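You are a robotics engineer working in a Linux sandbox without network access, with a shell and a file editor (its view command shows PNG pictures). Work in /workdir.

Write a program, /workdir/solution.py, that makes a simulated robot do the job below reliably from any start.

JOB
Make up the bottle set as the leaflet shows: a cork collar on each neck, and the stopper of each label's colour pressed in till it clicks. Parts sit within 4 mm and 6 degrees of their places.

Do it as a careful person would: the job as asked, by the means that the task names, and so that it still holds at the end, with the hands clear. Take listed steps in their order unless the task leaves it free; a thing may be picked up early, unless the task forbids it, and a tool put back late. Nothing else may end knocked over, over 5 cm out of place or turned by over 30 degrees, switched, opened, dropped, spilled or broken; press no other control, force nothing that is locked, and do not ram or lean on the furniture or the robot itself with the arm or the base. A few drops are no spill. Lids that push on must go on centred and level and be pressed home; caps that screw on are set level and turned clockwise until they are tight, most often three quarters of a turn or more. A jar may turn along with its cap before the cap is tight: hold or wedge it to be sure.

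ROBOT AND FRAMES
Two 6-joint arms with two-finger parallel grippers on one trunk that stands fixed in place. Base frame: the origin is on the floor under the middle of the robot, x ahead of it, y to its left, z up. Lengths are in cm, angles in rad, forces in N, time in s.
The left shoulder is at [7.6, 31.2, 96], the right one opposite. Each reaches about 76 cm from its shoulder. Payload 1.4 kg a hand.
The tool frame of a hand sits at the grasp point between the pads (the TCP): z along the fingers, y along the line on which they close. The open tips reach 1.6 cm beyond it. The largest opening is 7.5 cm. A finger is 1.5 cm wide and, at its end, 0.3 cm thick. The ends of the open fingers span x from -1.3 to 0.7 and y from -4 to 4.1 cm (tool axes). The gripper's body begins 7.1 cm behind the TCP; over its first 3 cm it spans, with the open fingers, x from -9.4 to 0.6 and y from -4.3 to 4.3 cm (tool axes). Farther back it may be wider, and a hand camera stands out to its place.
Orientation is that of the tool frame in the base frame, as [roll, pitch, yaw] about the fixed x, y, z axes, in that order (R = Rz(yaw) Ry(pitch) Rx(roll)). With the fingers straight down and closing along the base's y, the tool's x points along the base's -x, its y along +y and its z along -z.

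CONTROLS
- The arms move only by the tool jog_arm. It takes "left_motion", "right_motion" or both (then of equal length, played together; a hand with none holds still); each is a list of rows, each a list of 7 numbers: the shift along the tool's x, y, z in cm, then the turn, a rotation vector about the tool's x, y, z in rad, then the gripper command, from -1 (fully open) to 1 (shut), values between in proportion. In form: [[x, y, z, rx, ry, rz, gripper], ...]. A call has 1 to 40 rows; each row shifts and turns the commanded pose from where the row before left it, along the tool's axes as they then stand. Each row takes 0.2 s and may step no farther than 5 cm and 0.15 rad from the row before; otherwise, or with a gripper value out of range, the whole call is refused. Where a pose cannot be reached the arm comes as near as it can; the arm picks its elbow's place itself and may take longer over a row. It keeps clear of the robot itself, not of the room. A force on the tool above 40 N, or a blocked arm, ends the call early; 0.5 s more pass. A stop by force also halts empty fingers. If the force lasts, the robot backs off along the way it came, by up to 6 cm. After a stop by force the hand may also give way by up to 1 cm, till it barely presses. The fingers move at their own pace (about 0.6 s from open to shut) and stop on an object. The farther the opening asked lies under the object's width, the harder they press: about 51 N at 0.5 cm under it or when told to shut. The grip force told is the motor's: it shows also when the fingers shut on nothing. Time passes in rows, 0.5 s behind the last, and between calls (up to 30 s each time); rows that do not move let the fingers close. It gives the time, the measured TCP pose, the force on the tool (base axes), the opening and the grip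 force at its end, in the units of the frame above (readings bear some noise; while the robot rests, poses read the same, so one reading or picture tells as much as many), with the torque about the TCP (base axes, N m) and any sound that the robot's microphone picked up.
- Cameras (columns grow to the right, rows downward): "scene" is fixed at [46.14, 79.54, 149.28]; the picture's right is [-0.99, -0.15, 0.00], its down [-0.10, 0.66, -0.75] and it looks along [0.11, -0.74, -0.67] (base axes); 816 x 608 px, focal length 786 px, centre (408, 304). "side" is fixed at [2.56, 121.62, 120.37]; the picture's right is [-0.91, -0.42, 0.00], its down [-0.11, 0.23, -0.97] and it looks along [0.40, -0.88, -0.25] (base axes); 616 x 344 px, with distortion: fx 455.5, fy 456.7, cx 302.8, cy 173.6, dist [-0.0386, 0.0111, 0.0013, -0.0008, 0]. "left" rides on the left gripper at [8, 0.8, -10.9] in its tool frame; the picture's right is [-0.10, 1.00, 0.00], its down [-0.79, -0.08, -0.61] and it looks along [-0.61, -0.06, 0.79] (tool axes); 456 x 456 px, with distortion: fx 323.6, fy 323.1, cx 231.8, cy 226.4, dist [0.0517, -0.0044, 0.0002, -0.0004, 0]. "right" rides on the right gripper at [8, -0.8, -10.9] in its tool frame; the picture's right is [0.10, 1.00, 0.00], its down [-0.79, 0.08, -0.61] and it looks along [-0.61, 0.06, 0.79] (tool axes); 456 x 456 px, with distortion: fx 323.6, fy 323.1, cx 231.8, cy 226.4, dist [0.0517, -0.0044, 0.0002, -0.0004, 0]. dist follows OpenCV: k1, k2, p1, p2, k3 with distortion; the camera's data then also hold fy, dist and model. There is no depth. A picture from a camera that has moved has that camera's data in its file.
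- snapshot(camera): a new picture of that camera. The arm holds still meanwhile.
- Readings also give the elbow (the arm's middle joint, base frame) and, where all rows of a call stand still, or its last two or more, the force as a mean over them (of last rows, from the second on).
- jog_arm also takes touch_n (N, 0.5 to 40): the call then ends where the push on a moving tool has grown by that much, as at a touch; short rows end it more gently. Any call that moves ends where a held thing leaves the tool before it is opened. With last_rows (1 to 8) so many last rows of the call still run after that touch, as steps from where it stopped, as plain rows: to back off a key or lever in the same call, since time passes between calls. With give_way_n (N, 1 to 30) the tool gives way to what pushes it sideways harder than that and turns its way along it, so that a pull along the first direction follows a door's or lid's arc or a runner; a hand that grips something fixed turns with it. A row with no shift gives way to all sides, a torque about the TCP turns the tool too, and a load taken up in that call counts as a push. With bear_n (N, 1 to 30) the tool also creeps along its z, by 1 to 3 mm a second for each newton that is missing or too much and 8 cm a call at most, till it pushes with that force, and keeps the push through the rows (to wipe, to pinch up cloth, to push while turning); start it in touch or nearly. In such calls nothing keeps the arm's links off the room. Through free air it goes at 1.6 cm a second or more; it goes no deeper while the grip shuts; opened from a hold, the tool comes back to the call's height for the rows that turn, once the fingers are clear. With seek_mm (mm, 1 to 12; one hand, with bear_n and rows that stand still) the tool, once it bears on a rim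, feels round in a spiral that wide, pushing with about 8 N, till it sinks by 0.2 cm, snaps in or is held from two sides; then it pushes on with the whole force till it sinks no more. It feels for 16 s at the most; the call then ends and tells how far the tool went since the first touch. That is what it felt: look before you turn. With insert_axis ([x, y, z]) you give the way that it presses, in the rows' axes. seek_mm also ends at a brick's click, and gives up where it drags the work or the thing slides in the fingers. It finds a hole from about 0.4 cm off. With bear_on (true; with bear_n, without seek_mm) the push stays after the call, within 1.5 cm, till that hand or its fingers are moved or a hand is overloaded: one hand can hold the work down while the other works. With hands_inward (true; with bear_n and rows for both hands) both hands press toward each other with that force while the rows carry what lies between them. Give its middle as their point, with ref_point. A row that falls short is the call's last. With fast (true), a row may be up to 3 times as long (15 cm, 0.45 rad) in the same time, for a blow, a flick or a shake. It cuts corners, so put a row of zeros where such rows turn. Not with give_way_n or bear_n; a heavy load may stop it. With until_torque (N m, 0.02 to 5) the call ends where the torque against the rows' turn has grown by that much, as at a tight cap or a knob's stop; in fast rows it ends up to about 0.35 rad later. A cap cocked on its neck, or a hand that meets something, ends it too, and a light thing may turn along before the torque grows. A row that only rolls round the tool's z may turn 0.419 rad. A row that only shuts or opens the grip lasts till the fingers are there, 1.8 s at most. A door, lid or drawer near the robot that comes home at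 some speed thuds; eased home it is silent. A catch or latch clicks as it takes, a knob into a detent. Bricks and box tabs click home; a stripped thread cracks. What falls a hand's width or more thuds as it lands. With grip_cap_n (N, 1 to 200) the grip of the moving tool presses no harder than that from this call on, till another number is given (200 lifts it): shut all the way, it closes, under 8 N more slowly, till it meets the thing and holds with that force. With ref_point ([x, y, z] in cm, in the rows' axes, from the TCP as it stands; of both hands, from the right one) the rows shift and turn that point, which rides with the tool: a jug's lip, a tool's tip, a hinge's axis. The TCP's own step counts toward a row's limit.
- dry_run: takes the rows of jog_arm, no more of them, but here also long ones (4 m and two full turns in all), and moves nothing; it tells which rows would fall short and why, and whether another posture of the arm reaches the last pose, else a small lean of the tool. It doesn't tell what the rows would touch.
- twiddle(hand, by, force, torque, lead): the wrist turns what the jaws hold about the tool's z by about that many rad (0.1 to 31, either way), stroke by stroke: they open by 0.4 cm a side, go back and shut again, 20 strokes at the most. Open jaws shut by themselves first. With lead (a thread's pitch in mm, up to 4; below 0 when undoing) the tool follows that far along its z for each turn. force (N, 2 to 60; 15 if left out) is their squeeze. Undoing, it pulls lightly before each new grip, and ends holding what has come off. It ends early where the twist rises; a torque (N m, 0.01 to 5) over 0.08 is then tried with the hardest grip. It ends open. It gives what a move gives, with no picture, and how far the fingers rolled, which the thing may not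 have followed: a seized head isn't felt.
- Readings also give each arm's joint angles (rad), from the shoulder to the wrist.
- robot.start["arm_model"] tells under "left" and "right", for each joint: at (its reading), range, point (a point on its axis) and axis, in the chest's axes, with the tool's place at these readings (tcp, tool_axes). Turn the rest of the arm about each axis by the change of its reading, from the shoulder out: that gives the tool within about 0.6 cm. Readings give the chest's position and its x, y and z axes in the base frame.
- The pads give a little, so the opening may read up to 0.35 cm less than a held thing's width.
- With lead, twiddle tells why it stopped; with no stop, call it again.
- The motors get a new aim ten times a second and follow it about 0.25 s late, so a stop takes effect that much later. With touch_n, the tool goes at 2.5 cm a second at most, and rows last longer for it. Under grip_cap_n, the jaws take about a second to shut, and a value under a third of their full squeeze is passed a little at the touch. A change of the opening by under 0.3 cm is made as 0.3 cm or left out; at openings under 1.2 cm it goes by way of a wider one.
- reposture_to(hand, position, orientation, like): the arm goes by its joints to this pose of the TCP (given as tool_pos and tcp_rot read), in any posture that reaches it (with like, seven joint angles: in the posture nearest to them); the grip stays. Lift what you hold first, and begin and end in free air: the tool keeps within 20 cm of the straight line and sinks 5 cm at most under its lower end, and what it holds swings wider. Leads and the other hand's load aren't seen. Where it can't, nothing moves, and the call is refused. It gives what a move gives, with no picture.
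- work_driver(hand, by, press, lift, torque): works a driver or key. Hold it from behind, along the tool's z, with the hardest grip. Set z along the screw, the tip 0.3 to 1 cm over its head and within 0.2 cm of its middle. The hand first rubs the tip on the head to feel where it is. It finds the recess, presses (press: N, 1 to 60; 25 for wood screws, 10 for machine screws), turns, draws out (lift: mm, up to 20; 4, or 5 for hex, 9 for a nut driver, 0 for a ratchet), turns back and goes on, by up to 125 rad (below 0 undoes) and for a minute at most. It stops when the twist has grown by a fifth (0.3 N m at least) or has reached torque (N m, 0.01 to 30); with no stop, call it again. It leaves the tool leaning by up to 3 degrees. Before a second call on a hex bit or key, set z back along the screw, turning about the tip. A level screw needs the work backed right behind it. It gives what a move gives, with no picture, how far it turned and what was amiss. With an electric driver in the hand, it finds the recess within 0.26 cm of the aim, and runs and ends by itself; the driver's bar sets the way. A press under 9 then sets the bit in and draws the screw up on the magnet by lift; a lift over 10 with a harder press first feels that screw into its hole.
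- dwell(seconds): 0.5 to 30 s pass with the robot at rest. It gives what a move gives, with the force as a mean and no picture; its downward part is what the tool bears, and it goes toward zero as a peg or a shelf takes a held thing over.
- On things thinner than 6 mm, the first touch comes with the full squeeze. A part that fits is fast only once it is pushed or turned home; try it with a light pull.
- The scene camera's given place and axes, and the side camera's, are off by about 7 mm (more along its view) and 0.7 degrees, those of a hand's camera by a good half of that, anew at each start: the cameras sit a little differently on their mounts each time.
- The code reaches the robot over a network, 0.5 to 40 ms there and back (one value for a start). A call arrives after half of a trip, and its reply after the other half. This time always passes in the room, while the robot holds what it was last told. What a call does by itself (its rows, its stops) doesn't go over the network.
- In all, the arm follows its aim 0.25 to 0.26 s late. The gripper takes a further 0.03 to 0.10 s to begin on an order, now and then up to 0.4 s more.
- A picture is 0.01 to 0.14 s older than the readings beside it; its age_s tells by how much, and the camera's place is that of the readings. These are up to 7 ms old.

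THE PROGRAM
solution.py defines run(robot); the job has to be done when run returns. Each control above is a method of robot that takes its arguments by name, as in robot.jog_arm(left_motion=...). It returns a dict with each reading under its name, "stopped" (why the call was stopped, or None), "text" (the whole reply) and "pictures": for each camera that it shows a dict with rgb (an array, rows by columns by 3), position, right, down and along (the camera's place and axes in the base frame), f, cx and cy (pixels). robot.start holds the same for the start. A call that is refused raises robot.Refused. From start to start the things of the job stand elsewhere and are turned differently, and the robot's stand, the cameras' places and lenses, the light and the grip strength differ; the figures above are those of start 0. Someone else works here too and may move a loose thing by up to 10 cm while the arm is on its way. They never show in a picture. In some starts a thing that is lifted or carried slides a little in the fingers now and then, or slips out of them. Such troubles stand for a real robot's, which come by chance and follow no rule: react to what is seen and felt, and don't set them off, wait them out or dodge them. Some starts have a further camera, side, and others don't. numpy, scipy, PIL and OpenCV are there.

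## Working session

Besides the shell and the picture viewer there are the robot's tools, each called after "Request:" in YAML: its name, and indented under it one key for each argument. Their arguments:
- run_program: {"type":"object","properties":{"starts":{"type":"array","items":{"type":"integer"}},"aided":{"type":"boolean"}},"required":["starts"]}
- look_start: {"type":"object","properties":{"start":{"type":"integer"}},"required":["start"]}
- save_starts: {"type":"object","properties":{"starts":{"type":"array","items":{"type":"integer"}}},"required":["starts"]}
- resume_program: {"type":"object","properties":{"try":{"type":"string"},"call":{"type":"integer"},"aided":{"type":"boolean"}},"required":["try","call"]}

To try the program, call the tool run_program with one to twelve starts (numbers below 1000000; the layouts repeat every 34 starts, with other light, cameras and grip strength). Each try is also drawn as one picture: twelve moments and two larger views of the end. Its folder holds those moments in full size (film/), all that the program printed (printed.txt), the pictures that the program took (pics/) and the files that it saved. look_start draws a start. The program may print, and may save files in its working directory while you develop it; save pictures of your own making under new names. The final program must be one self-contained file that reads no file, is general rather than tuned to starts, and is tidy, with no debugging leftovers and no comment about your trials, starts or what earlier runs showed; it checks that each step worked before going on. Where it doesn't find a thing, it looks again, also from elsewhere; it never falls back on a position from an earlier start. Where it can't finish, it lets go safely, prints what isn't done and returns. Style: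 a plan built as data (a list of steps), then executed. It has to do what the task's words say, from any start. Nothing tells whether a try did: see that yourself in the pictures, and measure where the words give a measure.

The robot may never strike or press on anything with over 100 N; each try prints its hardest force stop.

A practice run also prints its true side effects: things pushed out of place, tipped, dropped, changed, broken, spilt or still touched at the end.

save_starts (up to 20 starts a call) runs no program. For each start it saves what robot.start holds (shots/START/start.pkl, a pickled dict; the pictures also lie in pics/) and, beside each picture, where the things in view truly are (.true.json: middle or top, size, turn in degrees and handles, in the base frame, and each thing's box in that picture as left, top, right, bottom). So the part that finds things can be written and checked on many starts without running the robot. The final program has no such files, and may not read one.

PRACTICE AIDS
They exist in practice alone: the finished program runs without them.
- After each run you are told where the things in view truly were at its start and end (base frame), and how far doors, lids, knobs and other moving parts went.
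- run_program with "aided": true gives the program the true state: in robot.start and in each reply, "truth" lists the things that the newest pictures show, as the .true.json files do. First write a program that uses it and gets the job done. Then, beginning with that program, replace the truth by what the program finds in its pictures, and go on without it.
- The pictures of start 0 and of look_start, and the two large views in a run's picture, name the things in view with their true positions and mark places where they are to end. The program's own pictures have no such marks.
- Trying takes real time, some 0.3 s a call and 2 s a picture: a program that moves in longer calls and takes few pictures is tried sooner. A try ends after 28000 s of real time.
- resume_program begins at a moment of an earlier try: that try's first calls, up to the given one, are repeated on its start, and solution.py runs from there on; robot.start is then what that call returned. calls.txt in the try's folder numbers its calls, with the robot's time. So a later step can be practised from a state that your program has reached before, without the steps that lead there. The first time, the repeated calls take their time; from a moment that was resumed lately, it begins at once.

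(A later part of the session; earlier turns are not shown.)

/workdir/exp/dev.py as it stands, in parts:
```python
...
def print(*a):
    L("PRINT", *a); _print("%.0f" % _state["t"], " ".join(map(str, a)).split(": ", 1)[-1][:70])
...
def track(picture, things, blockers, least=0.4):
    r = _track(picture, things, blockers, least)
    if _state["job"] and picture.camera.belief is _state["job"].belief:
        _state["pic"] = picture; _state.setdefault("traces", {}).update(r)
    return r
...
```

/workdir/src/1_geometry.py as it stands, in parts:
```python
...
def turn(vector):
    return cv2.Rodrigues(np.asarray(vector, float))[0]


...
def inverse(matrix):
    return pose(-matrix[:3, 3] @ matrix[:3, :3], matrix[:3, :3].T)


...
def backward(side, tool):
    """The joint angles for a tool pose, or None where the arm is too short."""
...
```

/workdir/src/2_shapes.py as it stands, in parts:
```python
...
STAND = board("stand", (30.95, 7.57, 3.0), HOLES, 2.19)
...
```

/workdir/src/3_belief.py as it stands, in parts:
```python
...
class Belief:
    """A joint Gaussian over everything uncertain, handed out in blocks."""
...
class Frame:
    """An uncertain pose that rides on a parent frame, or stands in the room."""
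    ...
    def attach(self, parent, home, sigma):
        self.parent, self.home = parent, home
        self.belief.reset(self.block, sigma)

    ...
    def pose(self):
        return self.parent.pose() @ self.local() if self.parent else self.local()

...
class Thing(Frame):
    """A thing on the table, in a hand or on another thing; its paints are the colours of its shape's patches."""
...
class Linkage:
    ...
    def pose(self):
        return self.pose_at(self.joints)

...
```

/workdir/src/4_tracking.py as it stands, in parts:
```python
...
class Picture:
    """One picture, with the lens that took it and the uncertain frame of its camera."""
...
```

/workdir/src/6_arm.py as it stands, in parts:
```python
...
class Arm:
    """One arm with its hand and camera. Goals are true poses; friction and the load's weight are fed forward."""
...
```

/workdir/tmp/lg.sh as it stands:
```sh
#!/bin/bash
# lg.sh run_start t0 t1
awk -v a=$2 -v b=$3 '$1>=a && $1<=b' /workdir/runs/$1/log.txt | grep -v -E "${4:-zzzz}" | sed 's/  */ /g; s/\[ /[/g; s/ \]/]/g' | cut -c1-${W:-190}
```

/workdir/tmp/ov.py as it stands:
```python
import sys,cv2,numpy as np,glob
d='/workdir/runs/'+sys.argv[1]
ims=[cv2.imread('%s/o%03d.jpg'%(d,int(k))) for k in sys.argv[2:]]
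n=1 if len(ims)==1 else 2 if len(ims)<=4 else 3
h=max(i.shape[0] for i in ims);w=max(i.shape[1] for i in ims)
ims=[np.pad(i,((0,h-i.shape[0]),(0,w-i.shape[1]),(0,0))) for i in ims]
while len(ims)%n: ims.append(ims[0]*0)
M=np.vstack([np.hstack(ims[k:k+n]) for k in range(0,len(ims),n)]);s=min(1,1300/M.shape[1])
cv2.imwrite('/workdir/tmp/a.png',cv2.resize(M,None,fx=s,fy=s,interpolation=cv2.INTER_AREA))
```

View /workdir/tmp/a.png

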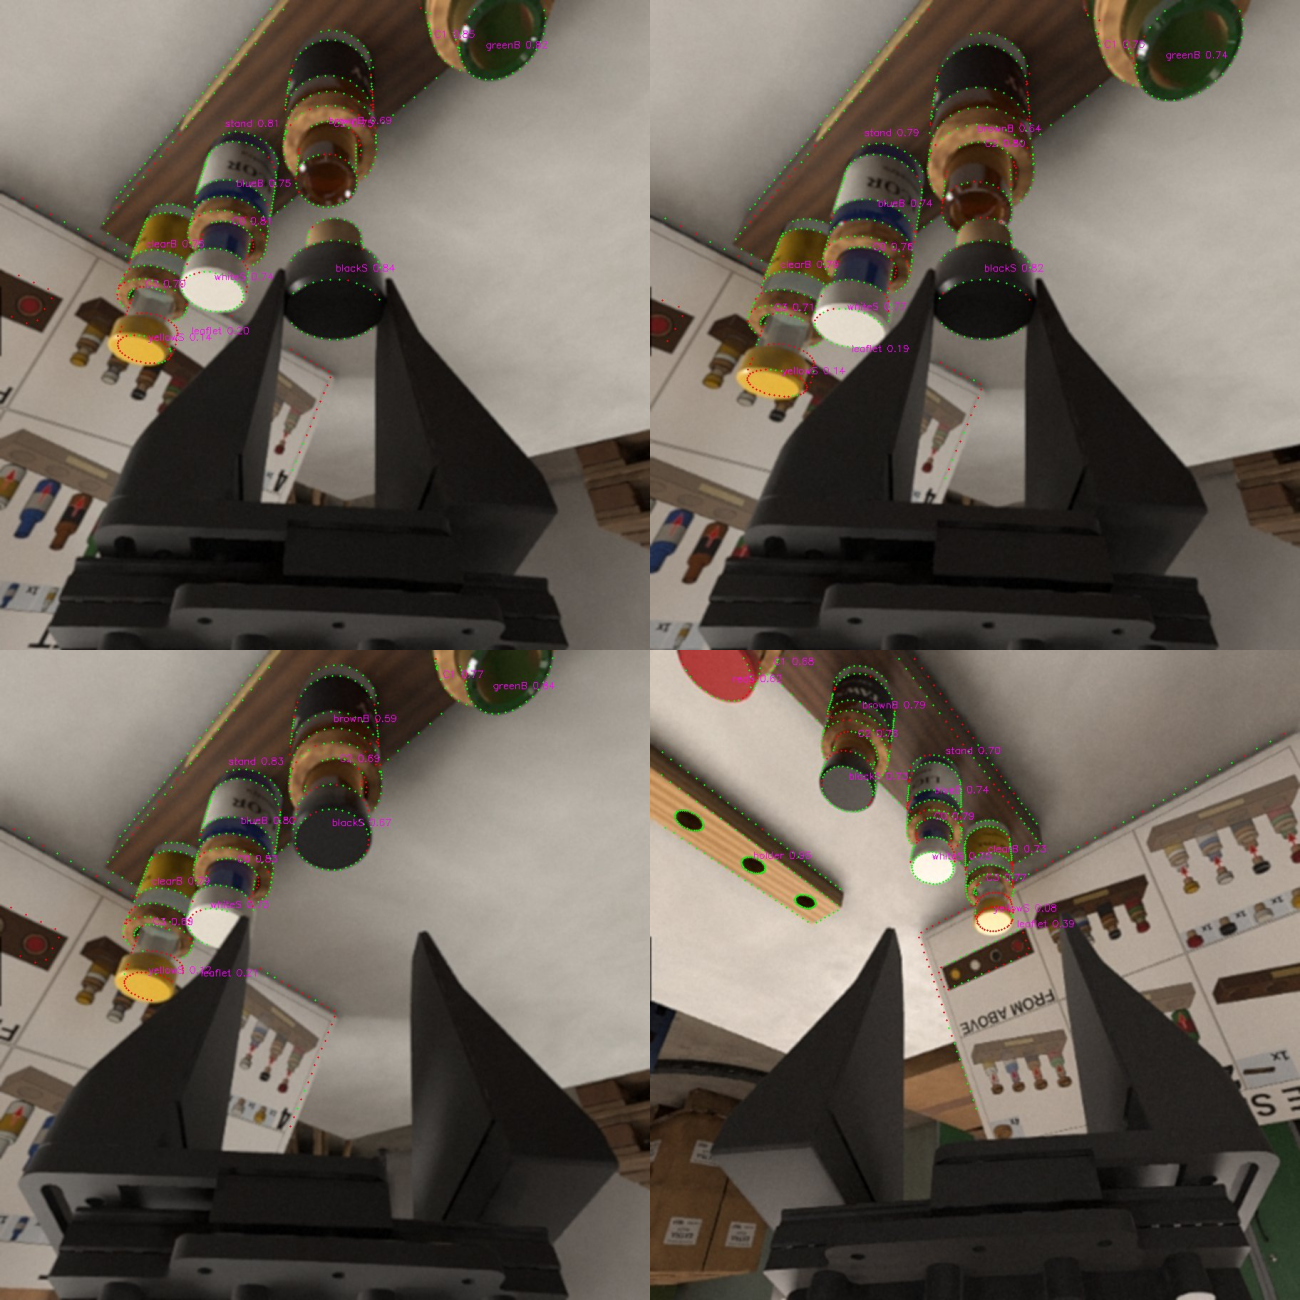

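```bash
cd /workdir && W=200 tmp/lg.sh 019_start3 296 375 "set_op|ease"; python3 tmp/ov.py 019_start10 76 77 81 82
```

```text
 296.3 glide err [0.01 0.14 0.01] 0.4deg F [-12.4 2.8 2.2]
 300.0 glide err [-0.21 -0.56 -0.36] 0.8deg F [-0.3 -0.4 -3.2]
 300.0 look 51 left C1:0.54 whiteS:0.67 
 300.0 hold [-0.1 -0.01 0.77] pitch 38.4 w 3.88
 300.0 VISIT put a collar on the green bottle left held pitch 38 cost 0.7 open 6.3 at [48.03 30.19 82.61] q [-0.01 0.24 2.23 -0.09 1.56 0.09] cpu 48
 303.5 look 52 left C1:0.49 greenB:0.74 brownB:0.77 C0:0.83 
 303.5 hold [-0.08 -0.02 0.73] pitch 38.4 w 3.88
 305.5 glide err [-0.05 -0.01 0.05] 0.3deg F [0. -1.3 3.9] off [0.01 -0.03 4.25]
 305.5 look 53 left C1:0.52 greenB:0.76 brownB:0.78 C0:0.80 
 305.5 hold [-0.09 -0.03 0.73] pitch 38.5 w 3.88
 308.9 line_up off [-0. 0.21 4.3] F [-0.9 -1. -1.3] c-q [-6 -2 -2 17 0 0] w 3.88
 308.9 miss [-0.02 0.01]
 310.8 sink off [0.02 0.51 3.62] F [-6.3 -1. 5.7] c-q [-4 41 7 8 0 0] w 3.88
 312.4 press off [-0.01 0.74 3.62] F [-5.4 -1.1 8.5] c-q [-3 52 14 34 2 1] arg 2.5 w 3.88
 314.9 glide err [-0.13 0.19 -0.33] 0.4deg F [0. -1.3 3.3] off [-0.2 -0.13 3.87]
 314.9 look 54 left C1:0.54 greenB:0.80 brownB:0.80 C0:0.82 
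 314.9 hold [-0.12 -0.03 0.68] pitch 36.6 w 3.88
 324.5 line_up off [0.01 0.17 4.08] F [0.3 -0.6 -0.9] c-q [1 1 -6 2 -1 -1] w 3.88
 324.5 miss [-0.02 -0.]
 326.4 sink off [0.03 0.58 3.64] F [-7.2 0.4 6.6] c-q [1 47 -3 25 0 0] w 3.88
 327.8 press off [0. 0.85 3.68] F [-6.2 -0.3 8.8] c-q [1 55 10 43 0 1] arg 2.5 w 3.88
 330.5 glide err [0.15 0.05 -0.25] 0.1deg F [0.7 0.9 1.8] off [-0.04 0.15 3.95]
 330.5 look 55 left C1:0.58 greenB:0.78 brownB:0.82 C0:0.81 
 330.5 hold [-0.13 -0.03 0.67] pitch 36.0 w 3.88
 332.5 line_up off [0.01 0.39 4.03] F [-2.5 0.4 -0.3] c-q [5 -1 -2 16 -2 -2] w 3.88
 332.5 miss [0.06 0.01]
 334.4 sink off [0.03 0.99 3.7] F [-6.7 0.1 5.5] c-q [3 39 12 11 0 2] w 3.88
 335.8 press off [0.02 0.99 3.65] F [-3.3 0.7 9.1] c-q [2 50 22 22 -2 1] arg 2.5 w 3.88
 338.2 glide err [-0.07 -0.05 -0.22] 0.3deg F [0.8 0.1 2.4] off [0.05 -0.08 3.98]
 338.2 look 56 left C1:0.59 greenB:0.80 brownB:0.80 C0:0.78 
 338.2 hold [-0.12 -0.03 0.67] pitch 35.9 w 3.88
 341.7 line_up off [-0.12 0.09 3.92] F [-1.2 1.5 -0.2] c-q [6 -3 -2 0 0 0] w 3.88
 341.7 miss [0.03 0.01]
 343.6 sink off [-0.08 0.6 3.64] F [-6.3 0.8 5.6] c-q [2 41 6 13 -2 0] w 3.88
 345.0 press off [-0.06 0.65 3.6] F [-4.4 -0.2 9.3] c-q [2 52 16 27 -2 -1] arg 2.5 w 3.88
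 347.5 glide err [0.11 -0.01 0.08] 0.2deg F [-0.6 -0.1 2.6] off [0.02 0.12 4.28]
 347.5 look 57 left C1:0.56 greenB:0.77 brownB:0.81 C0:0.85 
 347.5 hold [-0.13 -0.03 0.67] pitch 36.2 w 3.88
 357.1 line_up off [0.03 0.12 4.26] F [0.2 0.1 -1.7] c-q [5 -2 -2 8 -2 -1] w 3.88
 357.1 miss [-0. 0.1]
 359.1 sink off [0.08 0.41 3.59] F [-6.4 0.2 5.8] c-q [3 43 4 11 2 1] w 3.88
 360.4 press off [0.02 0.44 3.55] F [-5. -0.5 7.9] c-q [5 54 15 21 4 2] arg 2.5 w 3.88
 362.9 glide err [-0.2 -0.06 -0.19] 0.5deg F [1.5 0.6 2.9] off [0.06 -0.21 4.01]
 362.9 look 58 left C1:0.57 greenB:0.83 brownB:0.81 C0:0.83 
 362.9 hold [-0.13 -0.02 0.67] pitch 36.1 w 3.88
 369.4 line_up off [-0.05 0.5 4.26] F [-0.3 1.2 0.] c-q [6 -3 -3 0 -1 -1] w 3.88
 369.4 miss [0.03 -0.03]
 371.4 sink off [-0.05 0.84 3.58] F [-7.7 0.6 7.2] c-q [3 42 2 15 -3 0] w 3.88
 372.7 press off [-0.06 0.84 3.55] F [-4.6 -0.6 9.2] c-q [3 54 13 23 -2 0] arg 2.5 w 3.88
 373.9 PRINT put a collar on the green bottle: the cork collar does not find its way in
```

View /workdir/tmp/a.png

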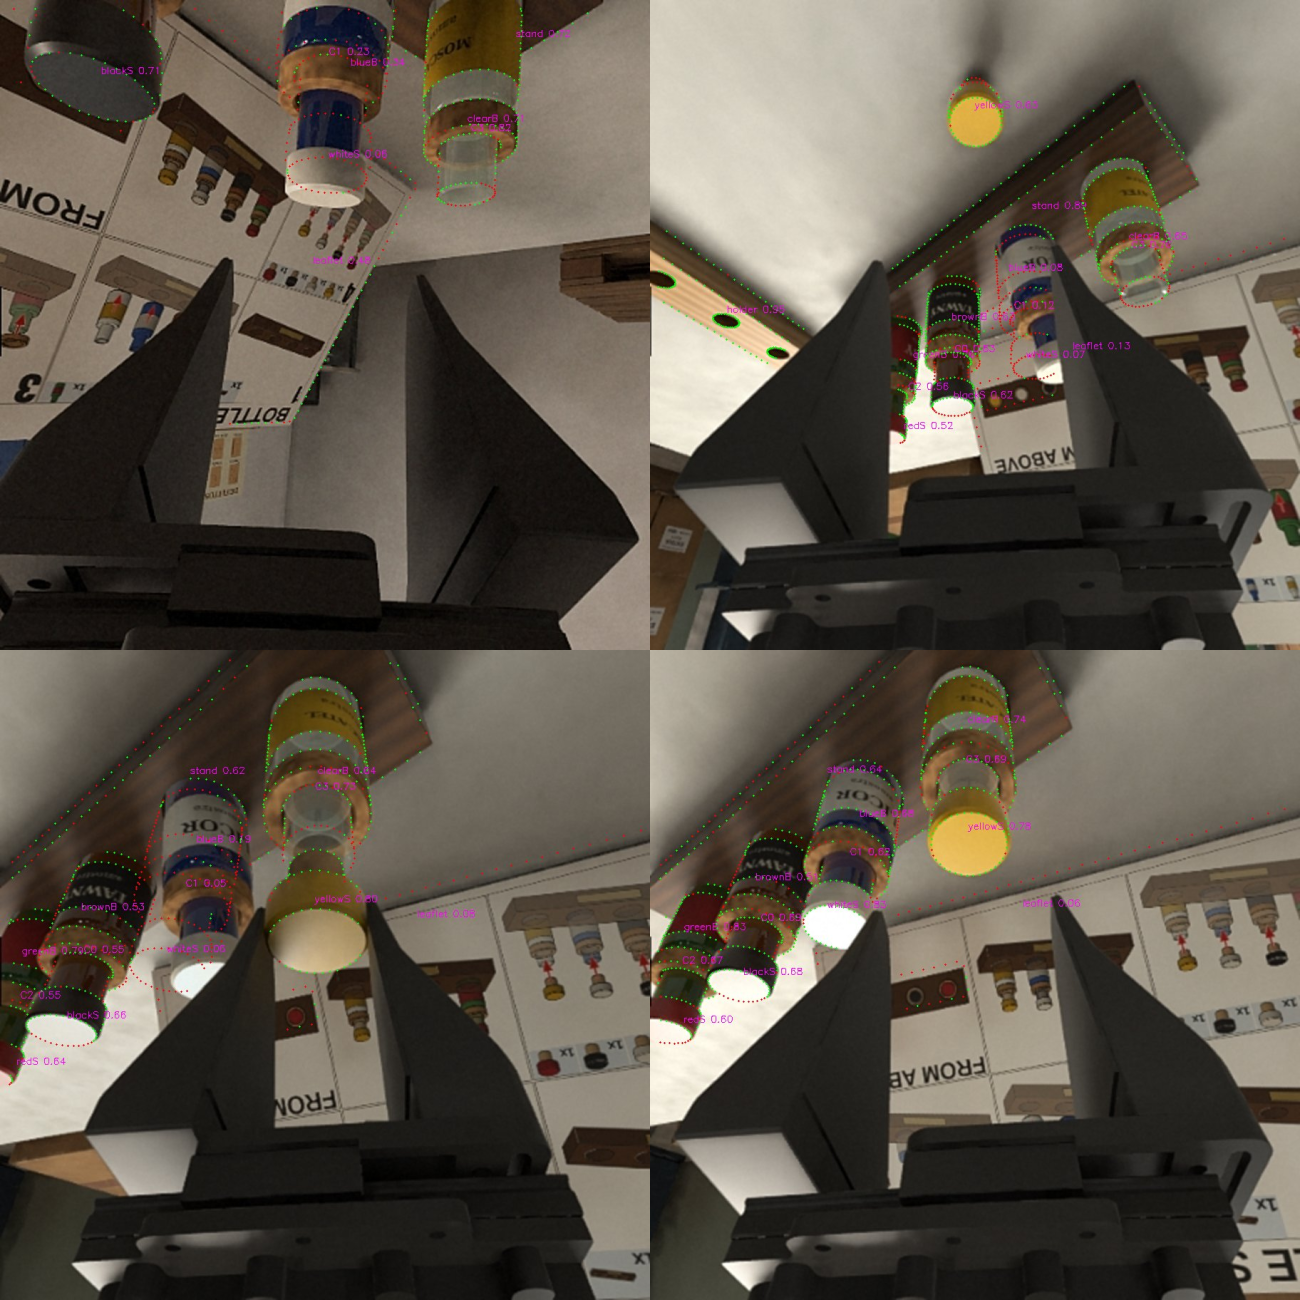

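```bash
cd /workdir && W=200 tmp/lg.sh 019_start3 280 300 "ease"; python3 - <<'EOF'
import cv2,numpy as np
ims=[cv2.imread('/workdir/runs/019_start3/o%03d.jpg'%k)[200:620,250:700] for k in (49,50,51,53)]
cv2.imwrite('/workdir/tmp/a.png',cv2.resize(np.vstack([np.hstack(ims[:2]),np.hstack(ims[2:])]),None,fx=1.4,fy=1.4,interpolation=cv2.INTER_CUBIC))
EOF
```

```text
 288.4 VISIT put a collar on the green bottle left take pitch 35 cost 0.2 open 6.3 at [67.09 17.73 74.] q [0.15 1.19 0.94 0.36 1.33 -0.25] cpu 47
 292.4 look 49 left whiteS:0.62 C1:0.74 
 295.0 glide err [-0.54 0.26 -0.44] 1.3deg F [-4.4 1.8 2.9]
 295.0 look 50 left whiteS:0.24 C1:0.48 
 296.3 glide err [0.01 0.14 0.01] 0.4deg F [-12.4 2.8 2.2]
 297.7 set_opening off F [-10.2 2.6 1.5] c-q [6 23 -11 -15 -8 -7] arg 0 w 3.88
 300.0 glide err [-0.21 -0.56 -0.36] 0.8deg F [-0.3 -0.4 -3.2]
 300.0 look 51 left C1:0.54 whiteS:0.67 
 300.0 hold [-0.1 -0.01 0.77] pitch 38.4 w 3.88
 300.0 VISIT put a collar on the green bottle left held pitch 38 cost 0.7 open 6.3 at [48.03 30.19 82.61] q [-0.01 0.24 2.23 -0.09 1.56 0.09] cpu 48
```

View /workdir/tmp/a.png

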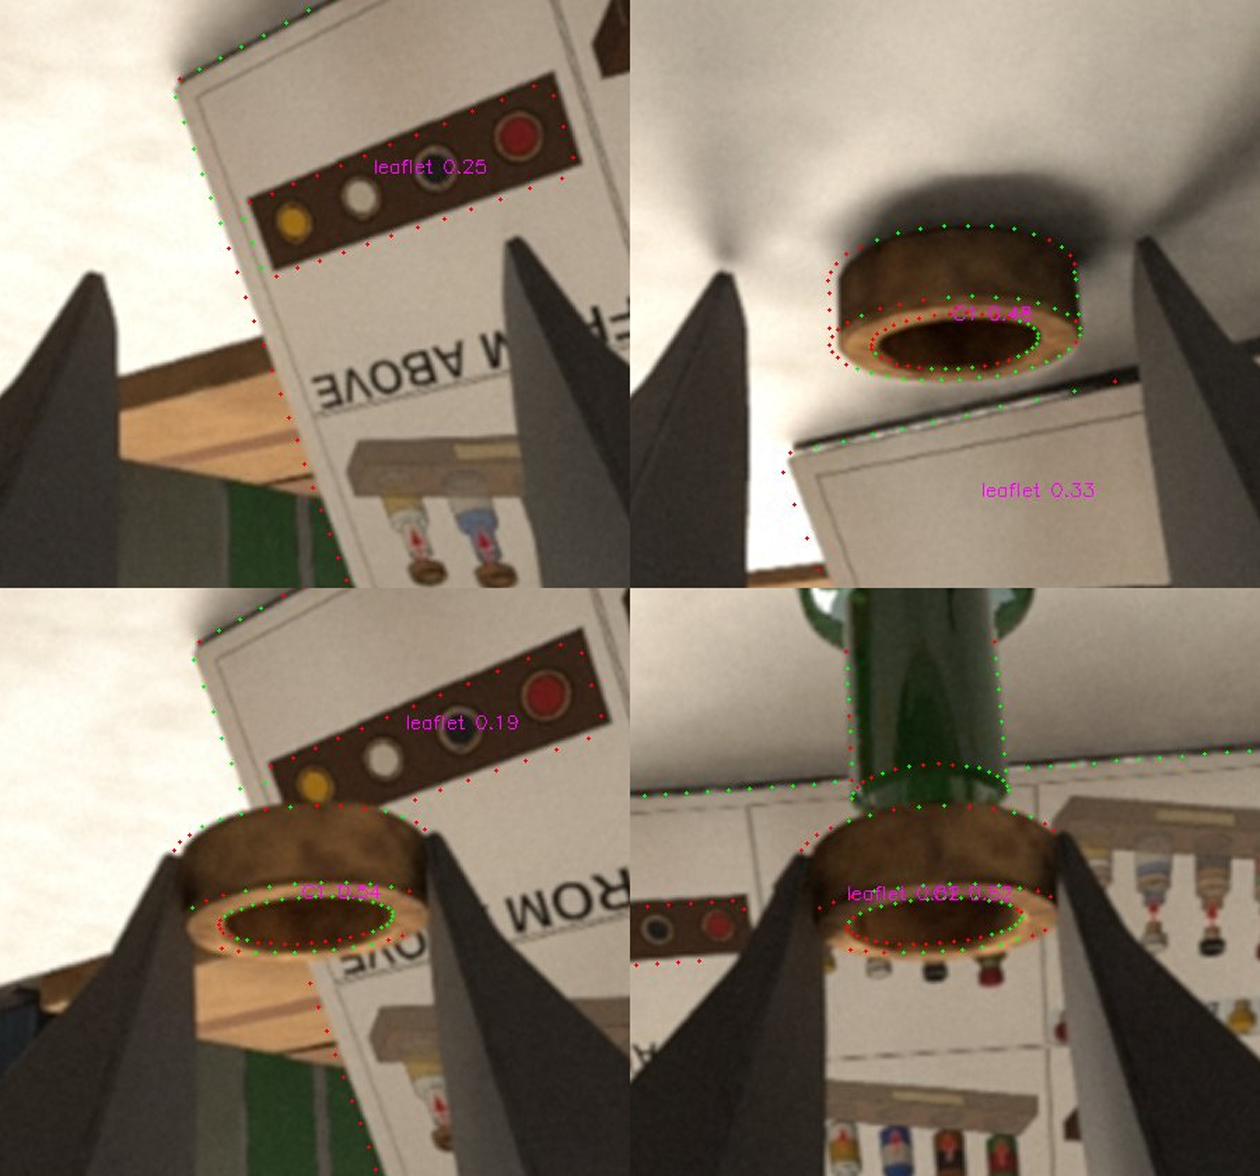

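```bash
cd /workdir && W=200 tmp/lg.sh 019_start17 45 150 "set_op|ease|miss|line_up" | head -50; echo ...;  W=200 tmp/lg.sh 019_start17 305 330 "set_op|ease|miss|line_up"; echo ...; W=200 tmp/lg.sh 019_start17 385 425 "set_op|ease|miss|line_up"; echo ...;  W=200 tmp/lg.sh 019_start17 645 700 "set_op|ease|miss|line_up"
```

```text
 47.7 glide err [-0.18 -0.23 0.08] 0.2deg F [-0.4 0.8 2.5]
 47.7 look 8 left clearB:0.71 yellowS:0.70 
 49.2 glide err [-0.13 -0.07 0.1] 0.2deg F [-6.2 0.9 1.6]
 53.0 TEXT t: 53.0 | left_tool_pos: [43.98, 25.13, 91.26] | left_tcp_rot: [3.139, 0.513, 2.977] | left_contact_force: [-0.9, -0.3, -0.5] | left_torque: [0.0, -0.02, 0.0] | left_gripper_width: 0.0 | le
 53.0 left [] stopped in row 6 (left hand): the held thing left the tool; the commanded pose is now the measured one
 53.0 PRINT stand the clear bottle in its hole: the clear bottle slipped from the left hand
 56.1 glide err [-0.09 0.01 0.06] 0.2deg F [0. -1.5 -3.8]
 60.2 look 9 left stand:0.95 holder:0.94 greenB:0.90 brownB:0.86 blueB:0.88 whiteS:0.65 C0:0.87 C2:0.87 NEW clearB[47.57 24.54 79.6]
 60.2 VISIT stand the clear bottle in its hole left take pitch 25 cost 0.0 open 6.4 at [47.57 24.54 74.] q [0.13 0.48 1.99 0.18 1.56 -0.03] cpu 20
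 64.0 look 10 left stand:0.97 holder:0.85 clearB:0.80 redS:0.75 yellowS:0.84 
 66.8 glide err [0.12 0.27 0.12] 0.5deg F [-0.8 0.4 2.4]
 66.8 look 11 left clearB:0.68 yellowS:0.67 
 68.3 glide err [0.18 -0.1 0.19] 0.5deg F [0.3 1. 3.1]
 72.4 glide err [-0.24 -0.24 -0.34] 0.6deg F [-0.6 1. -5.6]
 72.4 look 12 left clearB:0.74 stand:0.98 holder:0.87 redS:0.79 yellowS:0.84 
 72.4 hold [0.46 -0. 1.02] pitch 24.2 w 4.03
 72.4 VISIT stand the clear bottle in its hole left held pitch 24 cost 0.3 open 6.4 at [63.22 35.37 74.8] q [-0.09 1.08 0.86 0.71 1.6 0.06] cpu 21
 75.6 look 13 left clearB:0.65 stand:0.96 
 75.6 hold [0.52 0.01 1.13] pitch 21.3 w 4.03
 78.4 glide err [-0.01 0.14 0.34] 0.2deg F [10.3 0.6 0.2] off [0.14 0.01 3.34]
 78.4 look 14 left clearB:0.72 
 78.4 hold [0.53 0.01 1.19] pitch 21.1 w 4.03
 90.0 sink off [0.02 -0.26 2.93] F [-10. -0.7 3.8] c-q [1 54 -12 3 0 0] w 4.03
 91.3 press off [0.08 -0.28 2.92] F [-11.2 -0.7 6.4] c-q [1 62 13 -2 -2 0] arg 2.5 w 4.03
 94.1 glide err [-0.09 -0.17 0.07] 0.3deg F [12.2 2.3 1.5] off [-0.19 0.06 3.07]
 94.1 look 15 left clearB:0.75 
 94.1 hold [0.52 0.01 1.22] pitch 21.3 w 4.03
 105.6 sink off [0.06 -0.11 2.97] F [-12.2 -0.1 2.6] c-q [5 40 16 -14 2 0] w 4.03
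 107.0 press off [0.02 -0.11 2.89] F [-12. 0.2 6.1] c-q [4 51 35 -14 1 0] arg 2.5 w 4.03
 109.5 glide err [0.04 -0.34 0.08] 0.5deg F [12.1 0.5 1.4] off [-0.33 -0.12 3.08]
 109.5 look 16 left clearB:0.77 
 109.5 hold [0.5 0. 1.23] pitch 21.4 w 4.03
 116.3 sink off [0.24 -0.48 2.94] F [-11.4 -0.3 3.1] c-q [3 46 2 -5 1 0] w 4.03
 117.6 press off [0.26 -0.44 2.88] F [-8.7 0.1 5.8] c-q [4 62 12 -1 1 1] arg 2.5 w 4.03
 120.2 glide err [0.07 0.02 0.13] 0.3deg F [10.8 1.4 -0.2] off [0.02 -0.03 3.13]
 120.2 look 17 left clearB:0.74 
 120.2 hold [0.49 0. 1.25] pitch 21.5 w 4.03
 128.5 sink off [0.11 -0.23 3.01] F [-3.3 0.9 5.9] c-q [3 40 21 -15 0 0] w 4.03
 129.9 press off [0.15 -0.2 2.93] F [3.5 0.4 9.4] c-q [2 49 43 -18 -3 0] arg 2.5 w 4.03
 132.4 glide err [-0.14 -0.05 0.01] 0.4deg F [12.8 0.7 0.4] off [-0.09 0.18 3.01]
 132.4 look 18 left clearB:0.75 
 132.4 hold [0.48 0. 1.26] pitch 21.5 w 4.03
 136.1 sink off [-0.03 -0.31 2.83] F [-8.7 -0.2 4.3] c-q [3 53 -12 2 0 0] w 4.03
 137.4 press off [-0.04 -0.38 2.84] F [-12.3 -0.4 5.8] c-q [2 63 12 0 0 0] arg 2.5 w 4.03
 140.1 glide err [-0.1 -0.12 -0.04] 0.3deg F [12.6 0.9 -0.2] off [-0.14 0.1 2.96]
 140.1 look 19 left clearB:0.75 
 140.1 hold [0.47 0. 1.26] pitch 21.4 w 4.03
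 146.9 sink off [0.12 -0.62 2.86] F [-12.2 -1.4 3.9] c-q [2 36 20 -17 0 -1] w 4.03
 148.2 press off [0.08 -0.57 2.76] F [7.1 1.3 11.4] c-q [1 54 26 -10 0 -1] arg 2.5 w 4.03
 149.4 PRINT stand the clear bottle in its hole: the clear bottle does not find its way in
...
 307.3 glide err [0.14 -0.23 -0.04] 0.2deg F [-0.6 -0.1 -4.4]
 307.3 look 47 left greenB:0.86 brownB:0.79 blueB:0.82 clearB:0.76 redS:0.71 
 309.7 look 48 left stand:0.98 holder:0.86 greenB:0.80 brownB:0.78 blueB:0.81 clearB:0.68 redS:0.71 yellowS:0.66 
 309.7 VISIT put a collar on the clear bottle left take pitch 25 cost 0.0 open 6.3 at [38.19 5.81 74.] q [0.67 0.55 2.1 -0.01 1.55 -0.01] cpu 34
 313.0 look 49 left holder:0.83 greenB:0.78 blackS:0.83 yellowS:0.83 C0:0.76 C1:0.79 C2:0.79 C3:0.82 
 316.0 glide err [-0.05 0.15 0.08] 0.1deg F [0.5 1.3 2.5]
 316.0 look 50 left holder:0.85 yellowS:0.69 C0:0.00! C2:0.72 
 316.0 PRINT put a collar on the clear bottle: the cork collar is not to be seen
 320.2 glide err [-0.21 -0.15 -0.19] 0.6deg F [-0.8 -0.8 -4.4]
 323.9 look 51 left holder:0.88 brownB:0.77 redS:0.57 whiteS:0.65 yellowS:0.82 C0:0.00 C2:0.82 C3:0.75 NEW C0[46.62 6.66 74.65]
 323.9 VISIT put a collar on the clear bottle left take pitch 25 cost 0.2 open 6.3 at [46.62 6.66 74.] q [0.48 0.8 1.62 0.38 1.23 -0.85] cpu 36
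 328.6 look 52 left holder:0.96 greenB:0.88 redS:0.71 yellowS:0.67 C0:0.73 C1:0.73 C2:0.77 
...
 387.5 glide err [-0.04 -0.09 -0.44] 0.6deg F [8.2 0.4 0.1]
 387.5 look 63 left brownB:0.78 blueB:0.84 clearB:0.72 C2:0.84 
 393.4 VISIT put a collar on the green bottle right take pitch 50 cost 0.0 open 6.3 at [62.92 -28.08 74.] q [0.04 0.9 1.72 -0.37 1.59 0.06] cpu 43
 397.2 look 64 right redS:0.70 C3:0.74 
 400.8 glide err [0.65 0.88 1.22] 1.6deg F [-6. 0.1 2.9]
 400.8 look 65 right C3:0.52 
 402.1 glide err [0.86 0.53 1.39] 1.8deg F [-0.2 0.4 2.5]
 403.3 glide err [0.87 0.42 1.37] 1.8deg F [0.9 0.5 2.1]
 404.4 glide err [0.86 0.39 1.36] 1.8deg F [0.2 0.1 2.7]
 404.4 PRINT put a collar on the green bottle: the hand did not get down to the cork collar
 410.3 glide err [0.44 0.26 0.86] 1.4deg F [5. -1. -0.1]
 410.3 VISIT put a collar on the green bottle right take pitch 50 cost 0.1 open 6.3 at [62.93 -28.07 74.] q [-0.04 0.91 1.67 -0.3 1.26 -0.23] cpu 46
 414.3 look 66 right redS:0.68 C3:0.73 
 417.7 glide err [0.59 0.63 1.19] 1.3deg F [-7.4 -0.4 1.7]
 417.7 look 67 right redS:0.75 C3:0.42 
 419.0 glide err [0.8 0.32 1.22] 1.4deg F [1.2 -0.7 1.6]
 420.1 glide err [0.89 0.2 1.28] 1.6deg F [2.6 0.1 2.1]
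 421.3 glide err [0.86 0.28 1.25] 1.6deg F [2.1 -0.9 2.7]
 421.3 PRINT put a collar on the green bottle: the hand did not get down to the cork collar
...
 646.7 glide err [0.12 -0.18 0.51] 0.7deg F [8.9 -0.5 2.3]
 646.7 look 104 left brownB:0.81 blueB:0.70 clearB:0.64 whiteS:0.81 yellowS:0.87 C0:0.76 C1:0.84 C2:0.61 
 651.4 VISIT press the red stopper into the green bottle right take pitch 53 cost 0.0 open 5.3 at [69.48 -4.02 74.] q [0.36 1.26 0.9 0.05 1.42 -0.06] cpu 74
 655.3 look 105 right greenB:0.65 redS:0.67 whiteS:0.59 C3:0.60 
 659.6 glide err [0.5 0.69 1.46] 1.8deg F [-12.4 -5.6 2.5]
 659.6 look 106 right redS:0.62 
 660.9 glide err [0.25 0.67 0.76] 1.1deg F [-1.5 -1.1 1.9]
 662.3 glide err [0.27 0.54 1.11] 1.3deg F [5.7 2.2 -3.2]
 663.4 glide err [0.3 0.52 1.09] 1.2deg F [-0.1 0.1 2.6]
 663.4 PRINT press the red stopper into the green bottle: the hand did not get down to the red stopper
 669.9 glide err [0.08 0.52 0.9] 1.6deg F [5.9 3. 0.4]
 669.9 VISIT press the red stopper into the green bottle right take pitch 58 cost 0.4 open 5.3 at [69.48 -4.01 74.] q [0.29 1.3 0.85 0.04 1.07 -0.31] cpu 75
 672.6 look 107 right stand:0.85 greenB:0.59 brownB:0.61 redS:0.68 whiteS:0.60 yellowS:0.37 C3:0.42 
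 677.0 glide err [0.58 0.4 1.32] 1.7deg F [-13.2 -4.7 2.1]
 677.0 look 108 right redS:0.61 
 678.4 glide err [0.42 0.43 1.04] 1.3deg F [-5.2 -3. 2.3]
 679.6 glide err [0.33 0.44 0.85] 0.8deg F [0.1 -0.5 -2.3]
 680.7 glide err [0.33 0.59 0.93] 1.0deg F [6.3 1.6 -3.8]
 680.7 PRINT press the red stopper into the green bottle: the hand did not get down to the red stopper
 687.0 glide err [0.21 0.69 1.1] 1.7deg F [6.6 0.6 -0.4]
 692.7 VISIT press the red stopper into the green bottle left take pitch 58 cost 1.0 open 5.3 at [69.49 -4.01 74.] q [0.5 1.38 0.71 -0.02 1.55 0.01] cpu 77
 696.8 look 109 left greenB:0.51 redS:0.86 C3:0.63 
```

```bash
cd /workdir && python3 tmp/ov.py 019_start17 12 13 14 19;  W=200 tmp/lg.sh 019_start17 149 215 "set_op|ease|miss|line_up"; W=200 tmp/lg.sh 019_start8 340 362 "set_op|ease|miss|line_up"
```

```text
 149.4 PRINT stand the clear bottle in its hole: the clear bottle does not find its way in
 152.7 glide err [-0.29 -0.14 -0.32] 1.0deg F [12. 2.1 2.4]
 153.8 VISIT stand the clear bottle in its hole left held pitch 21 cost 0.0 open 6.4 at [47. 5. 74.] q [0.57 0.71 1.54 0.45 1.58 0.05] cpu 24
 157.7 look 20 left clearB:0.79 stand:0.98 holder:0.86 blackS:0.81 yellowS:0.68 C2:0.88 C3:0.80 
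 157.7 hold [0.47 0. 1.28] pitch 21.5 w 4.03
 160.4 glide err [-0.1 -0.21 0.23] 0.3deg F [-0.6 1.6 1.6]
 160.4 look 21 left clearB:0.81 holder:0.88 redS:0.69 yellowS:0.78 C2:0.79 
 160.4 hold [0.47 0. 1.28] pitch 21.5 w 4.03
 161.8 glide err [0.01 -0.15 0.24] 0.3deg F [-0.7 -0.4 3.4]
 163.2 press off [-33.12 9.8 -0.75] F [0.6 0.4 6.2] c-q [-4 29 20 -21 -8 7] arg 1.5 w 4.03
 168.0 glide err [-0.02 0.09 -0.17] 0.4deg F [-0.6 -0.2 -3.9]
 168.0 look 22 left stand:0.98 holder:0.86 clearB:0.73 redS:0.69 blackS:0.77 yellowS:0.74 C2:0.88 
 168.0 VISIT stand the clear bottle in its hole left take pitch 25 cost 0.0 open 6.4 at [47.05 4.8 74.] q [0.57 0.67 1.65 0.32 1.59 0.06] cpu 25
 170.1 look 23 left stand:0.98 holder:0.86 clearB:0.77 redS:0.68 blackS:0.78 yellowS:0.83 C2:0.89 
 172.8 glide err [-0.29 -0.3 -0.05] 0.2deg F [0.1 0.1 3.4]
 172.8 look 24 left holder:0.82 clearB:0.80 redS:0.77 yellowS:0.71 C2:0.74 
 174.3 glide err [0.04 -0.3 0.04] 0.4deg F [-5.9 3.5 1.7]
 178.2 glide err [-0.03 0.04 -0.01] 0.6deg F [-1.1 0.3 -4.5]
 178.2 look 25 left clearB:0.84 stand:0.98 holder:0.85 blackS:0.82 yellowS:0.79 C2:0.87 C3:0.83 
 178.2 hold [0.41 -0. 0.92] pitch 24.8 w 4.03
 178.2 VISIT stand the clear bottle in its hole left held pitch 25 cost 0.2 open 6.4 at [63.08 35.41 74.8] q [-0.11 1.07 0.88 0.71 1.45 -0.27] cpu 26
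 181.6 look 26 left clearB:0.77 stand:0.98 
 181.6 hold [0.41 0. 0.89] pitch 24.7 w 4.03
 183.9 glide err [-0.27 0.25 -0.5] 0.8deg F [7.2 1.3 5.4] off [0.15 0.37 2.5]
 183.9 look 27 left clearB:0.83 stand:0.06 
 183.9 hold [0.41 -0. 0.89] pitch 24.7 w 4.03
 192.4 sink off [0.02 -0.08 2.37] F [4. 1. 6.1] c-q [3 45 -9 0 -1 -1] w 4.03
 193.8 press off [0.05 -0.11 2.36] F [-9.6 -0.1 5.7] c-q [3 60 6 3 -1 -1] arg 2.5 w 4.03
 196.6 glide err [-0.22 0.04 -0.05] 0.2deg F [10.3 2.1 -0.6] off [0.01 0.25 2.95]
 196.6 look 28 left clearB:0.77 stand:0.80 
 196.6 hold [0.42 -0. 0.89] pitch 24.8 w 4.03
 201.9 sink off [-0.07 -0.04 1.47] F [-4.7 0.4 0.9] c-q [3 24 -4 2 -4 -1] w 4.03
 203.2 glide err [0.01 -0.05 0.27] 0.3deg F [-1.2 -0.2 4.4] off [-0.02 -0.02 0.17]
 204.6 press off [0.05 0.01 0.13] F [-4. -0.1 5.9] c-q [0 36 15 -2 -5 -3] arg 4 w 4.03
 209.5 glide err [0.2 0.06 0.06] 0.4deg F [0.8 -0.2 -2.9]
 209.5 look 29 left stand:0.96 clearB:0.67 
 209.5 VISIT stand the blue bottle in its hole left take pitch 25 cost 0.0 open 6.4 at [52.98 46.74 74.] q [-0.38 0.74 1.53 0.4 1.43 -0.34] cpu 27
 212.2 look 30 left stand:0.87 blueB:0.87 clearB:0.78 
 214.9 glide err [-0.16 0.22 0.02] 0.3deg F [0.4 -0.4 3.]
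 214.9 look 31 left blueB:0.80 
 341.9 glide err [-0.05 -0.04 0.16] 0.3deg F [-1.3 -0.8 -3.5]
 341.9 look 62 right stand:0.82 greenB:0.80 brownB:0.80 blueB:0.79 clearB:0.69 yellowS:0.65 C0:0.80 C1:0.78 C2:0.78 C3:0.71 
 341.9 VISIT press the white stopper into the blue bottle right take pitch 25 cost 0.4 open 5.3 at [27.21 -30.16 74.] q [-0.14 0.09 2.65 0.29 1.19 -1.38] cpu 46
 347.1 look 63 right stand:0.94 holder:0.95 greenB:0.68 brownB:0.64 blueB:0.79 redS:0.69 blackS:0.75 whiteS:0.72 yellowS:0.63 C0:0.51 C1:0.55 C2:0.60 
 350.9 glide err [-0.08 -0.18 -0.02] 0.4deg F [0.1 -2.1 3.3]
 350.9 look 64 right holder:0.95 blackS:0.65 whiteS:0.00! 
 350.9 PRINT press the white stopper into the blue bottle: the white stopper is not to be seen
 357.4 glide err [0.05 0.15 0.1] 0.4deg F [0. 1.5 -4.1]
```

View /workdir/tmp/a.png

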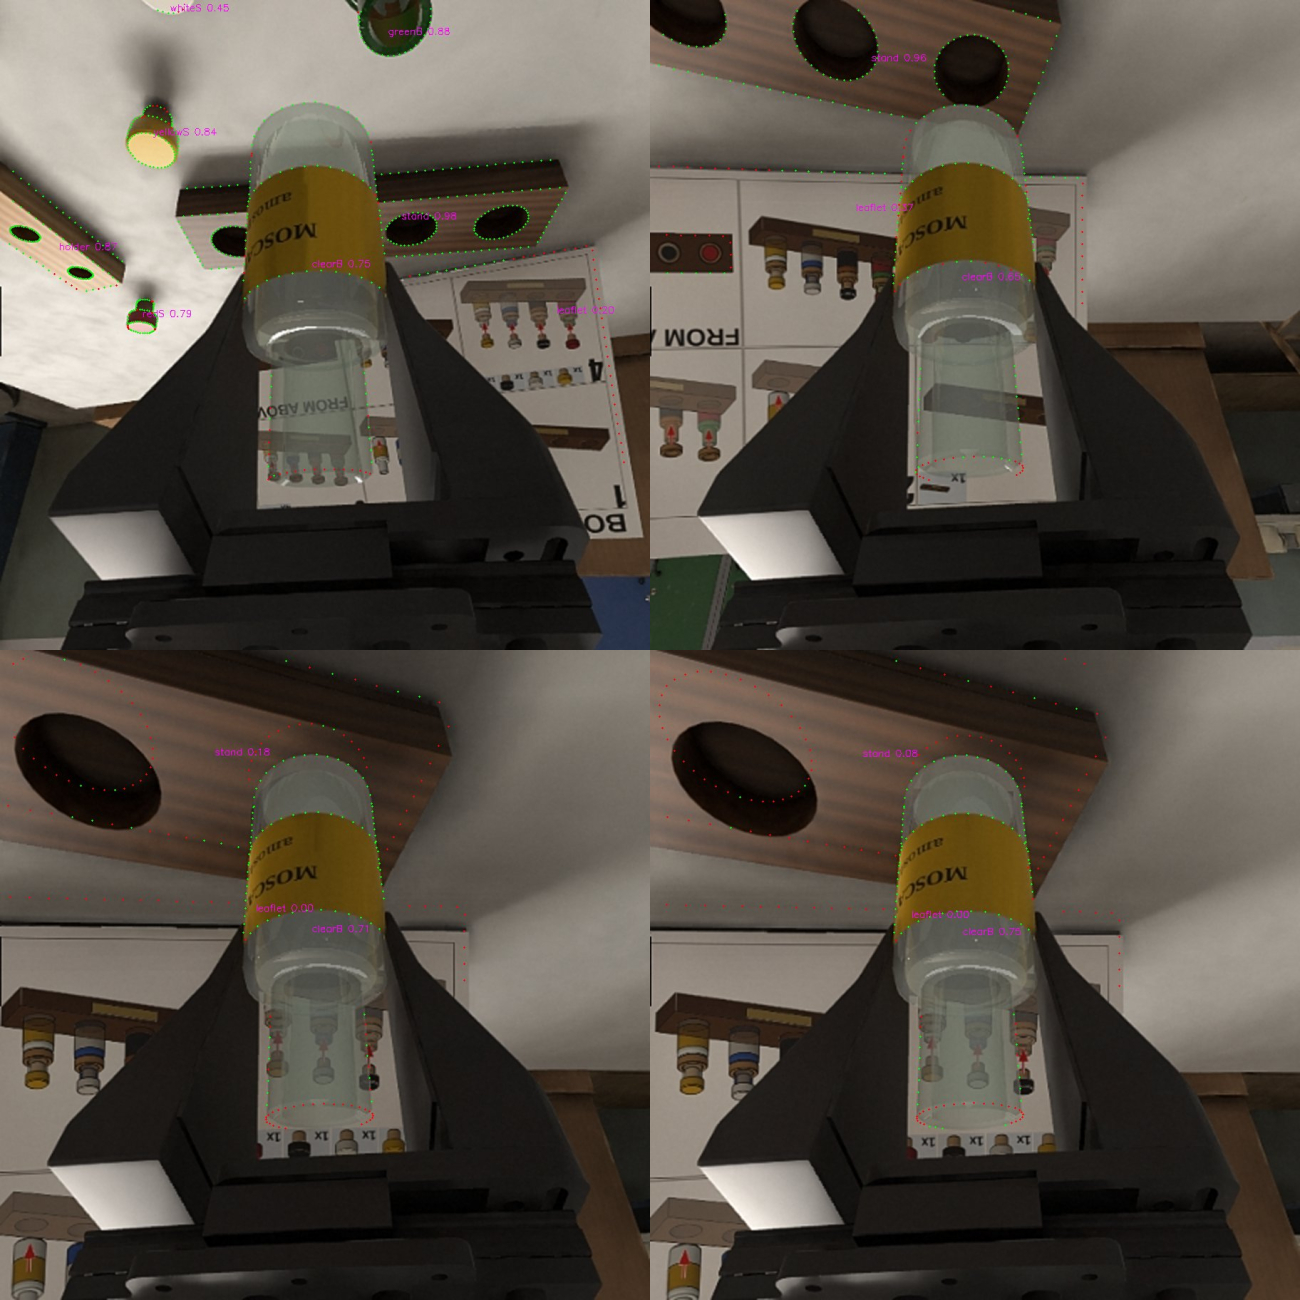

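```bash
cd /workdir && cat tmp/core.py; ls runs/019_start17/pics | sed -n 20,50p | tr '\n' ' '; grep -n snapshot runs/019_start17/calls.txt | sed -n 11,16p; grep DOUBT runs/019_start17/log.txt
```

```text
import glob,pickle,sys,time
for f in sorted(glob.glob('/workdir/src/[0-9]_*.py')): exec(compile(open(f).read(),f,'exec'))
np.set_printoptions(precision=3,suppress=True,linewidth=170)
allt=pickle.load(open('/workdir/tmp/allt.pkl','rb'))
def overlay(pic,traces,sc=2):
    im=cv2.resize(pic.rgb,None,fx=sc,fy=sc,interpolation=cv2.INTER_CUBIC)[...,::-1].copy()
    for t in traces:
        for u,o,s in zip(t.pixels,t.offsets,t.sharpness): cv2.circle(im,tuple(((u+.5)*sc-.5).round().astype(int)),1,(0,255,0) if s>.4 and abs(o)<1 else (0,0,255),-1)
        cv2.putText(im,'%.2f'%t.support,tuple((t.pixels.mean(0)*sc).astype(int)),0,.45,(255,0,255),1)
    return im
def tile(ims,n,out='/workdir/tmp/a.png'):
    h=max(i.shape[0] for i in ims);w=max(i.shape[1] for i in ims)
    ims=[np.pad(i,((0,h-i.shape[0]),(0,w-i.shape[1]),(0,0))) for i in ims]
    while len(ims)%n: ims.append(ims[0]*0)
    cv2.imwrite(out,np.vstack([np.hstack(ims[k:k+n]) for k in range(0,len(ims),n)]))
def shape_of(n): return STAND if 'stand' in n else HOLDER if 'holder' in n else BOTTLE if 'l bottle' in n else COLLAR if 'collar' in n else STOPPER if 'l stopper' in n else None
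def true_pose(t): return pose(t['centre'][:2]+[74],turn(Z*np.radians(t['yaw']+(90 if 'holder' in t['name'] else 0))))
024_left.png 028_left.json 028_left.png 031_left.json 031_left.png 043_left.json 043_left.png 048_left.json 048_left.png 050_left.json 050_left.png 055_left.json 055_left.png 059_left.json 059_left.png 061_left.json 061_left.png 075_left.json 075_left.png 088_left.json 088_left.png 098_left.json 098_left.png 108_left.json 108_left.png 115_left.json 115_left.png 130_left.json 130_left.png 132_left.json 132_left.png 40:40 66.9 s snapshot
44:44 72.4 s snapshot
47:47 75.7 s snapshot
49:49 78.4 s snapshot
60:60 94.2 s snapshot
71:71 109.5 s snapshot
 341.3 DOUBT 1 [-0.09  0.93  0.74  0.99  1.61  0.07]
 359.8 DOUBT 1 [ 0.75  0.55  1.41  0.49  1.5  -0.08]
```

```bash
cd /workdir && export OMP_NUM_THREADS=1 OPENBLAS_NUM_THREADS=1; cat > tmp/t8.py <<'EOF'
exec(open('/workdir/tmp/core.py').read())
import json
from PIL import Image
d='/workdir/runs/019_start17/pics/'
for k in (43,48,50,55,59,61,75,88,98,108,130,132):
    j=json.load(open(d+'%03d_left.json'%k)); j['rgb']=np.array(Image.open(d+'%03d_left.png'%k).convert('RGB'))
    nominal=pose(j['position'],Rotation.from_matrix(np.c_[j['right'],j['down'],j['along']]).as_matrix())
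    b=Belief(); cam=Frame(b,None,nominal,[.8]*3+[.04]*3); st=Thing(b,STAND); st.attach(None,pose((61.0,24.4,74),turn(Z*np.radians(78))),np.zeros(6)+1e-3)
    pic=Picture(j,cam)
    r=track(pic,[st],[st],0.1)
    tool=nominal@inverse(pose((8.0,0.78,-10.9), Rotation.from_matrix(Arm.LENS_AXES).as_matrix()))
    print(k,j.get('age_s'),'q',backward(1,tool).round(2),'sup %.2f'%(r[st].support if r else -1),b.mean[cam.block][:3].round(2),np.degrees(b.mean[cam.block][3:]).round(1))
EOF
python3 tmp/t8.py
```

```text
43 0.024 q [ 0.13 -0.15  1.7   1.44  1.58  0.01] sup 0.65 [ 0.5   0.48 -0.2 ] [ 0.3  2.7 -0.6]
48 0.03 q [ 0.11  0.01  1.89  0.75  1.55 -0.04] sup 0.95 [ 0.58  0.72 -0.12] [ 0.4  3.1 -1.2]
50 0.018 q [ 0.13  0.46  1.99  0.19  1.56 -0.03] sup 0.51 [ 0.71  0.83 -0.04] [ 0.4  3.3 -0.8]
55 0.037 q [ 0.12 -0.    1.91  0.74  1.55 -0.04] sup 0.68 [ 0.6   0.66 -0.25] [ 0.5  3.3 -1.1]
59 0.031 q [-0.09  0.76  0.84  1.07  1.61  0.06] sup 0.90 [ 0.39  0.53 -0.24] [-0.8  3.2 -1.5]
61 0.037 q [-0.1   1.16  0.55  0.99  1.6   0.06] sup 0.66 [-0.38  0.28 -0.77] [-0.7  4.3 -1. ]
75 0.036 q [-0.09  1.16  0.55  1.    1.6   0.06] sup 0.63 [-0.41  0.6  -0.79] [-0.6  4.2 -0.8]
88 0.039 q [-0.09  1.16  0.55  0.99  1.6   0.06] sup 0.69 [-0.31  0.4  -0.76] [-0.8  4.3 -1.3]
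98 0.034 q [-0.09  1.18  0.5   1.02  1.6   0.06] sup 0.67 [-0.45  0.65 -0.82] [-0.7  4.4 -0.9]
108 0.017 q [-0.09  1.15  0.57  0.99  1.6   0.06] sup 0.65 [-0.32  0.63 -0.74] [-0.7  4.3 -0.9]
130 0.048 q [0.57 0.35 1.45 0.9  1.58 0.05] sup 0.98 [ 0.78  1.06 -0.41] [ 2.7  2.7 -0.9]
132 0.028 q [0.57 0.69 1.53 0.47 1.59 0.05] sup 0.94 [ 0.92  1.27 -0.16] [ 2.6  2.9 -0.9]
```

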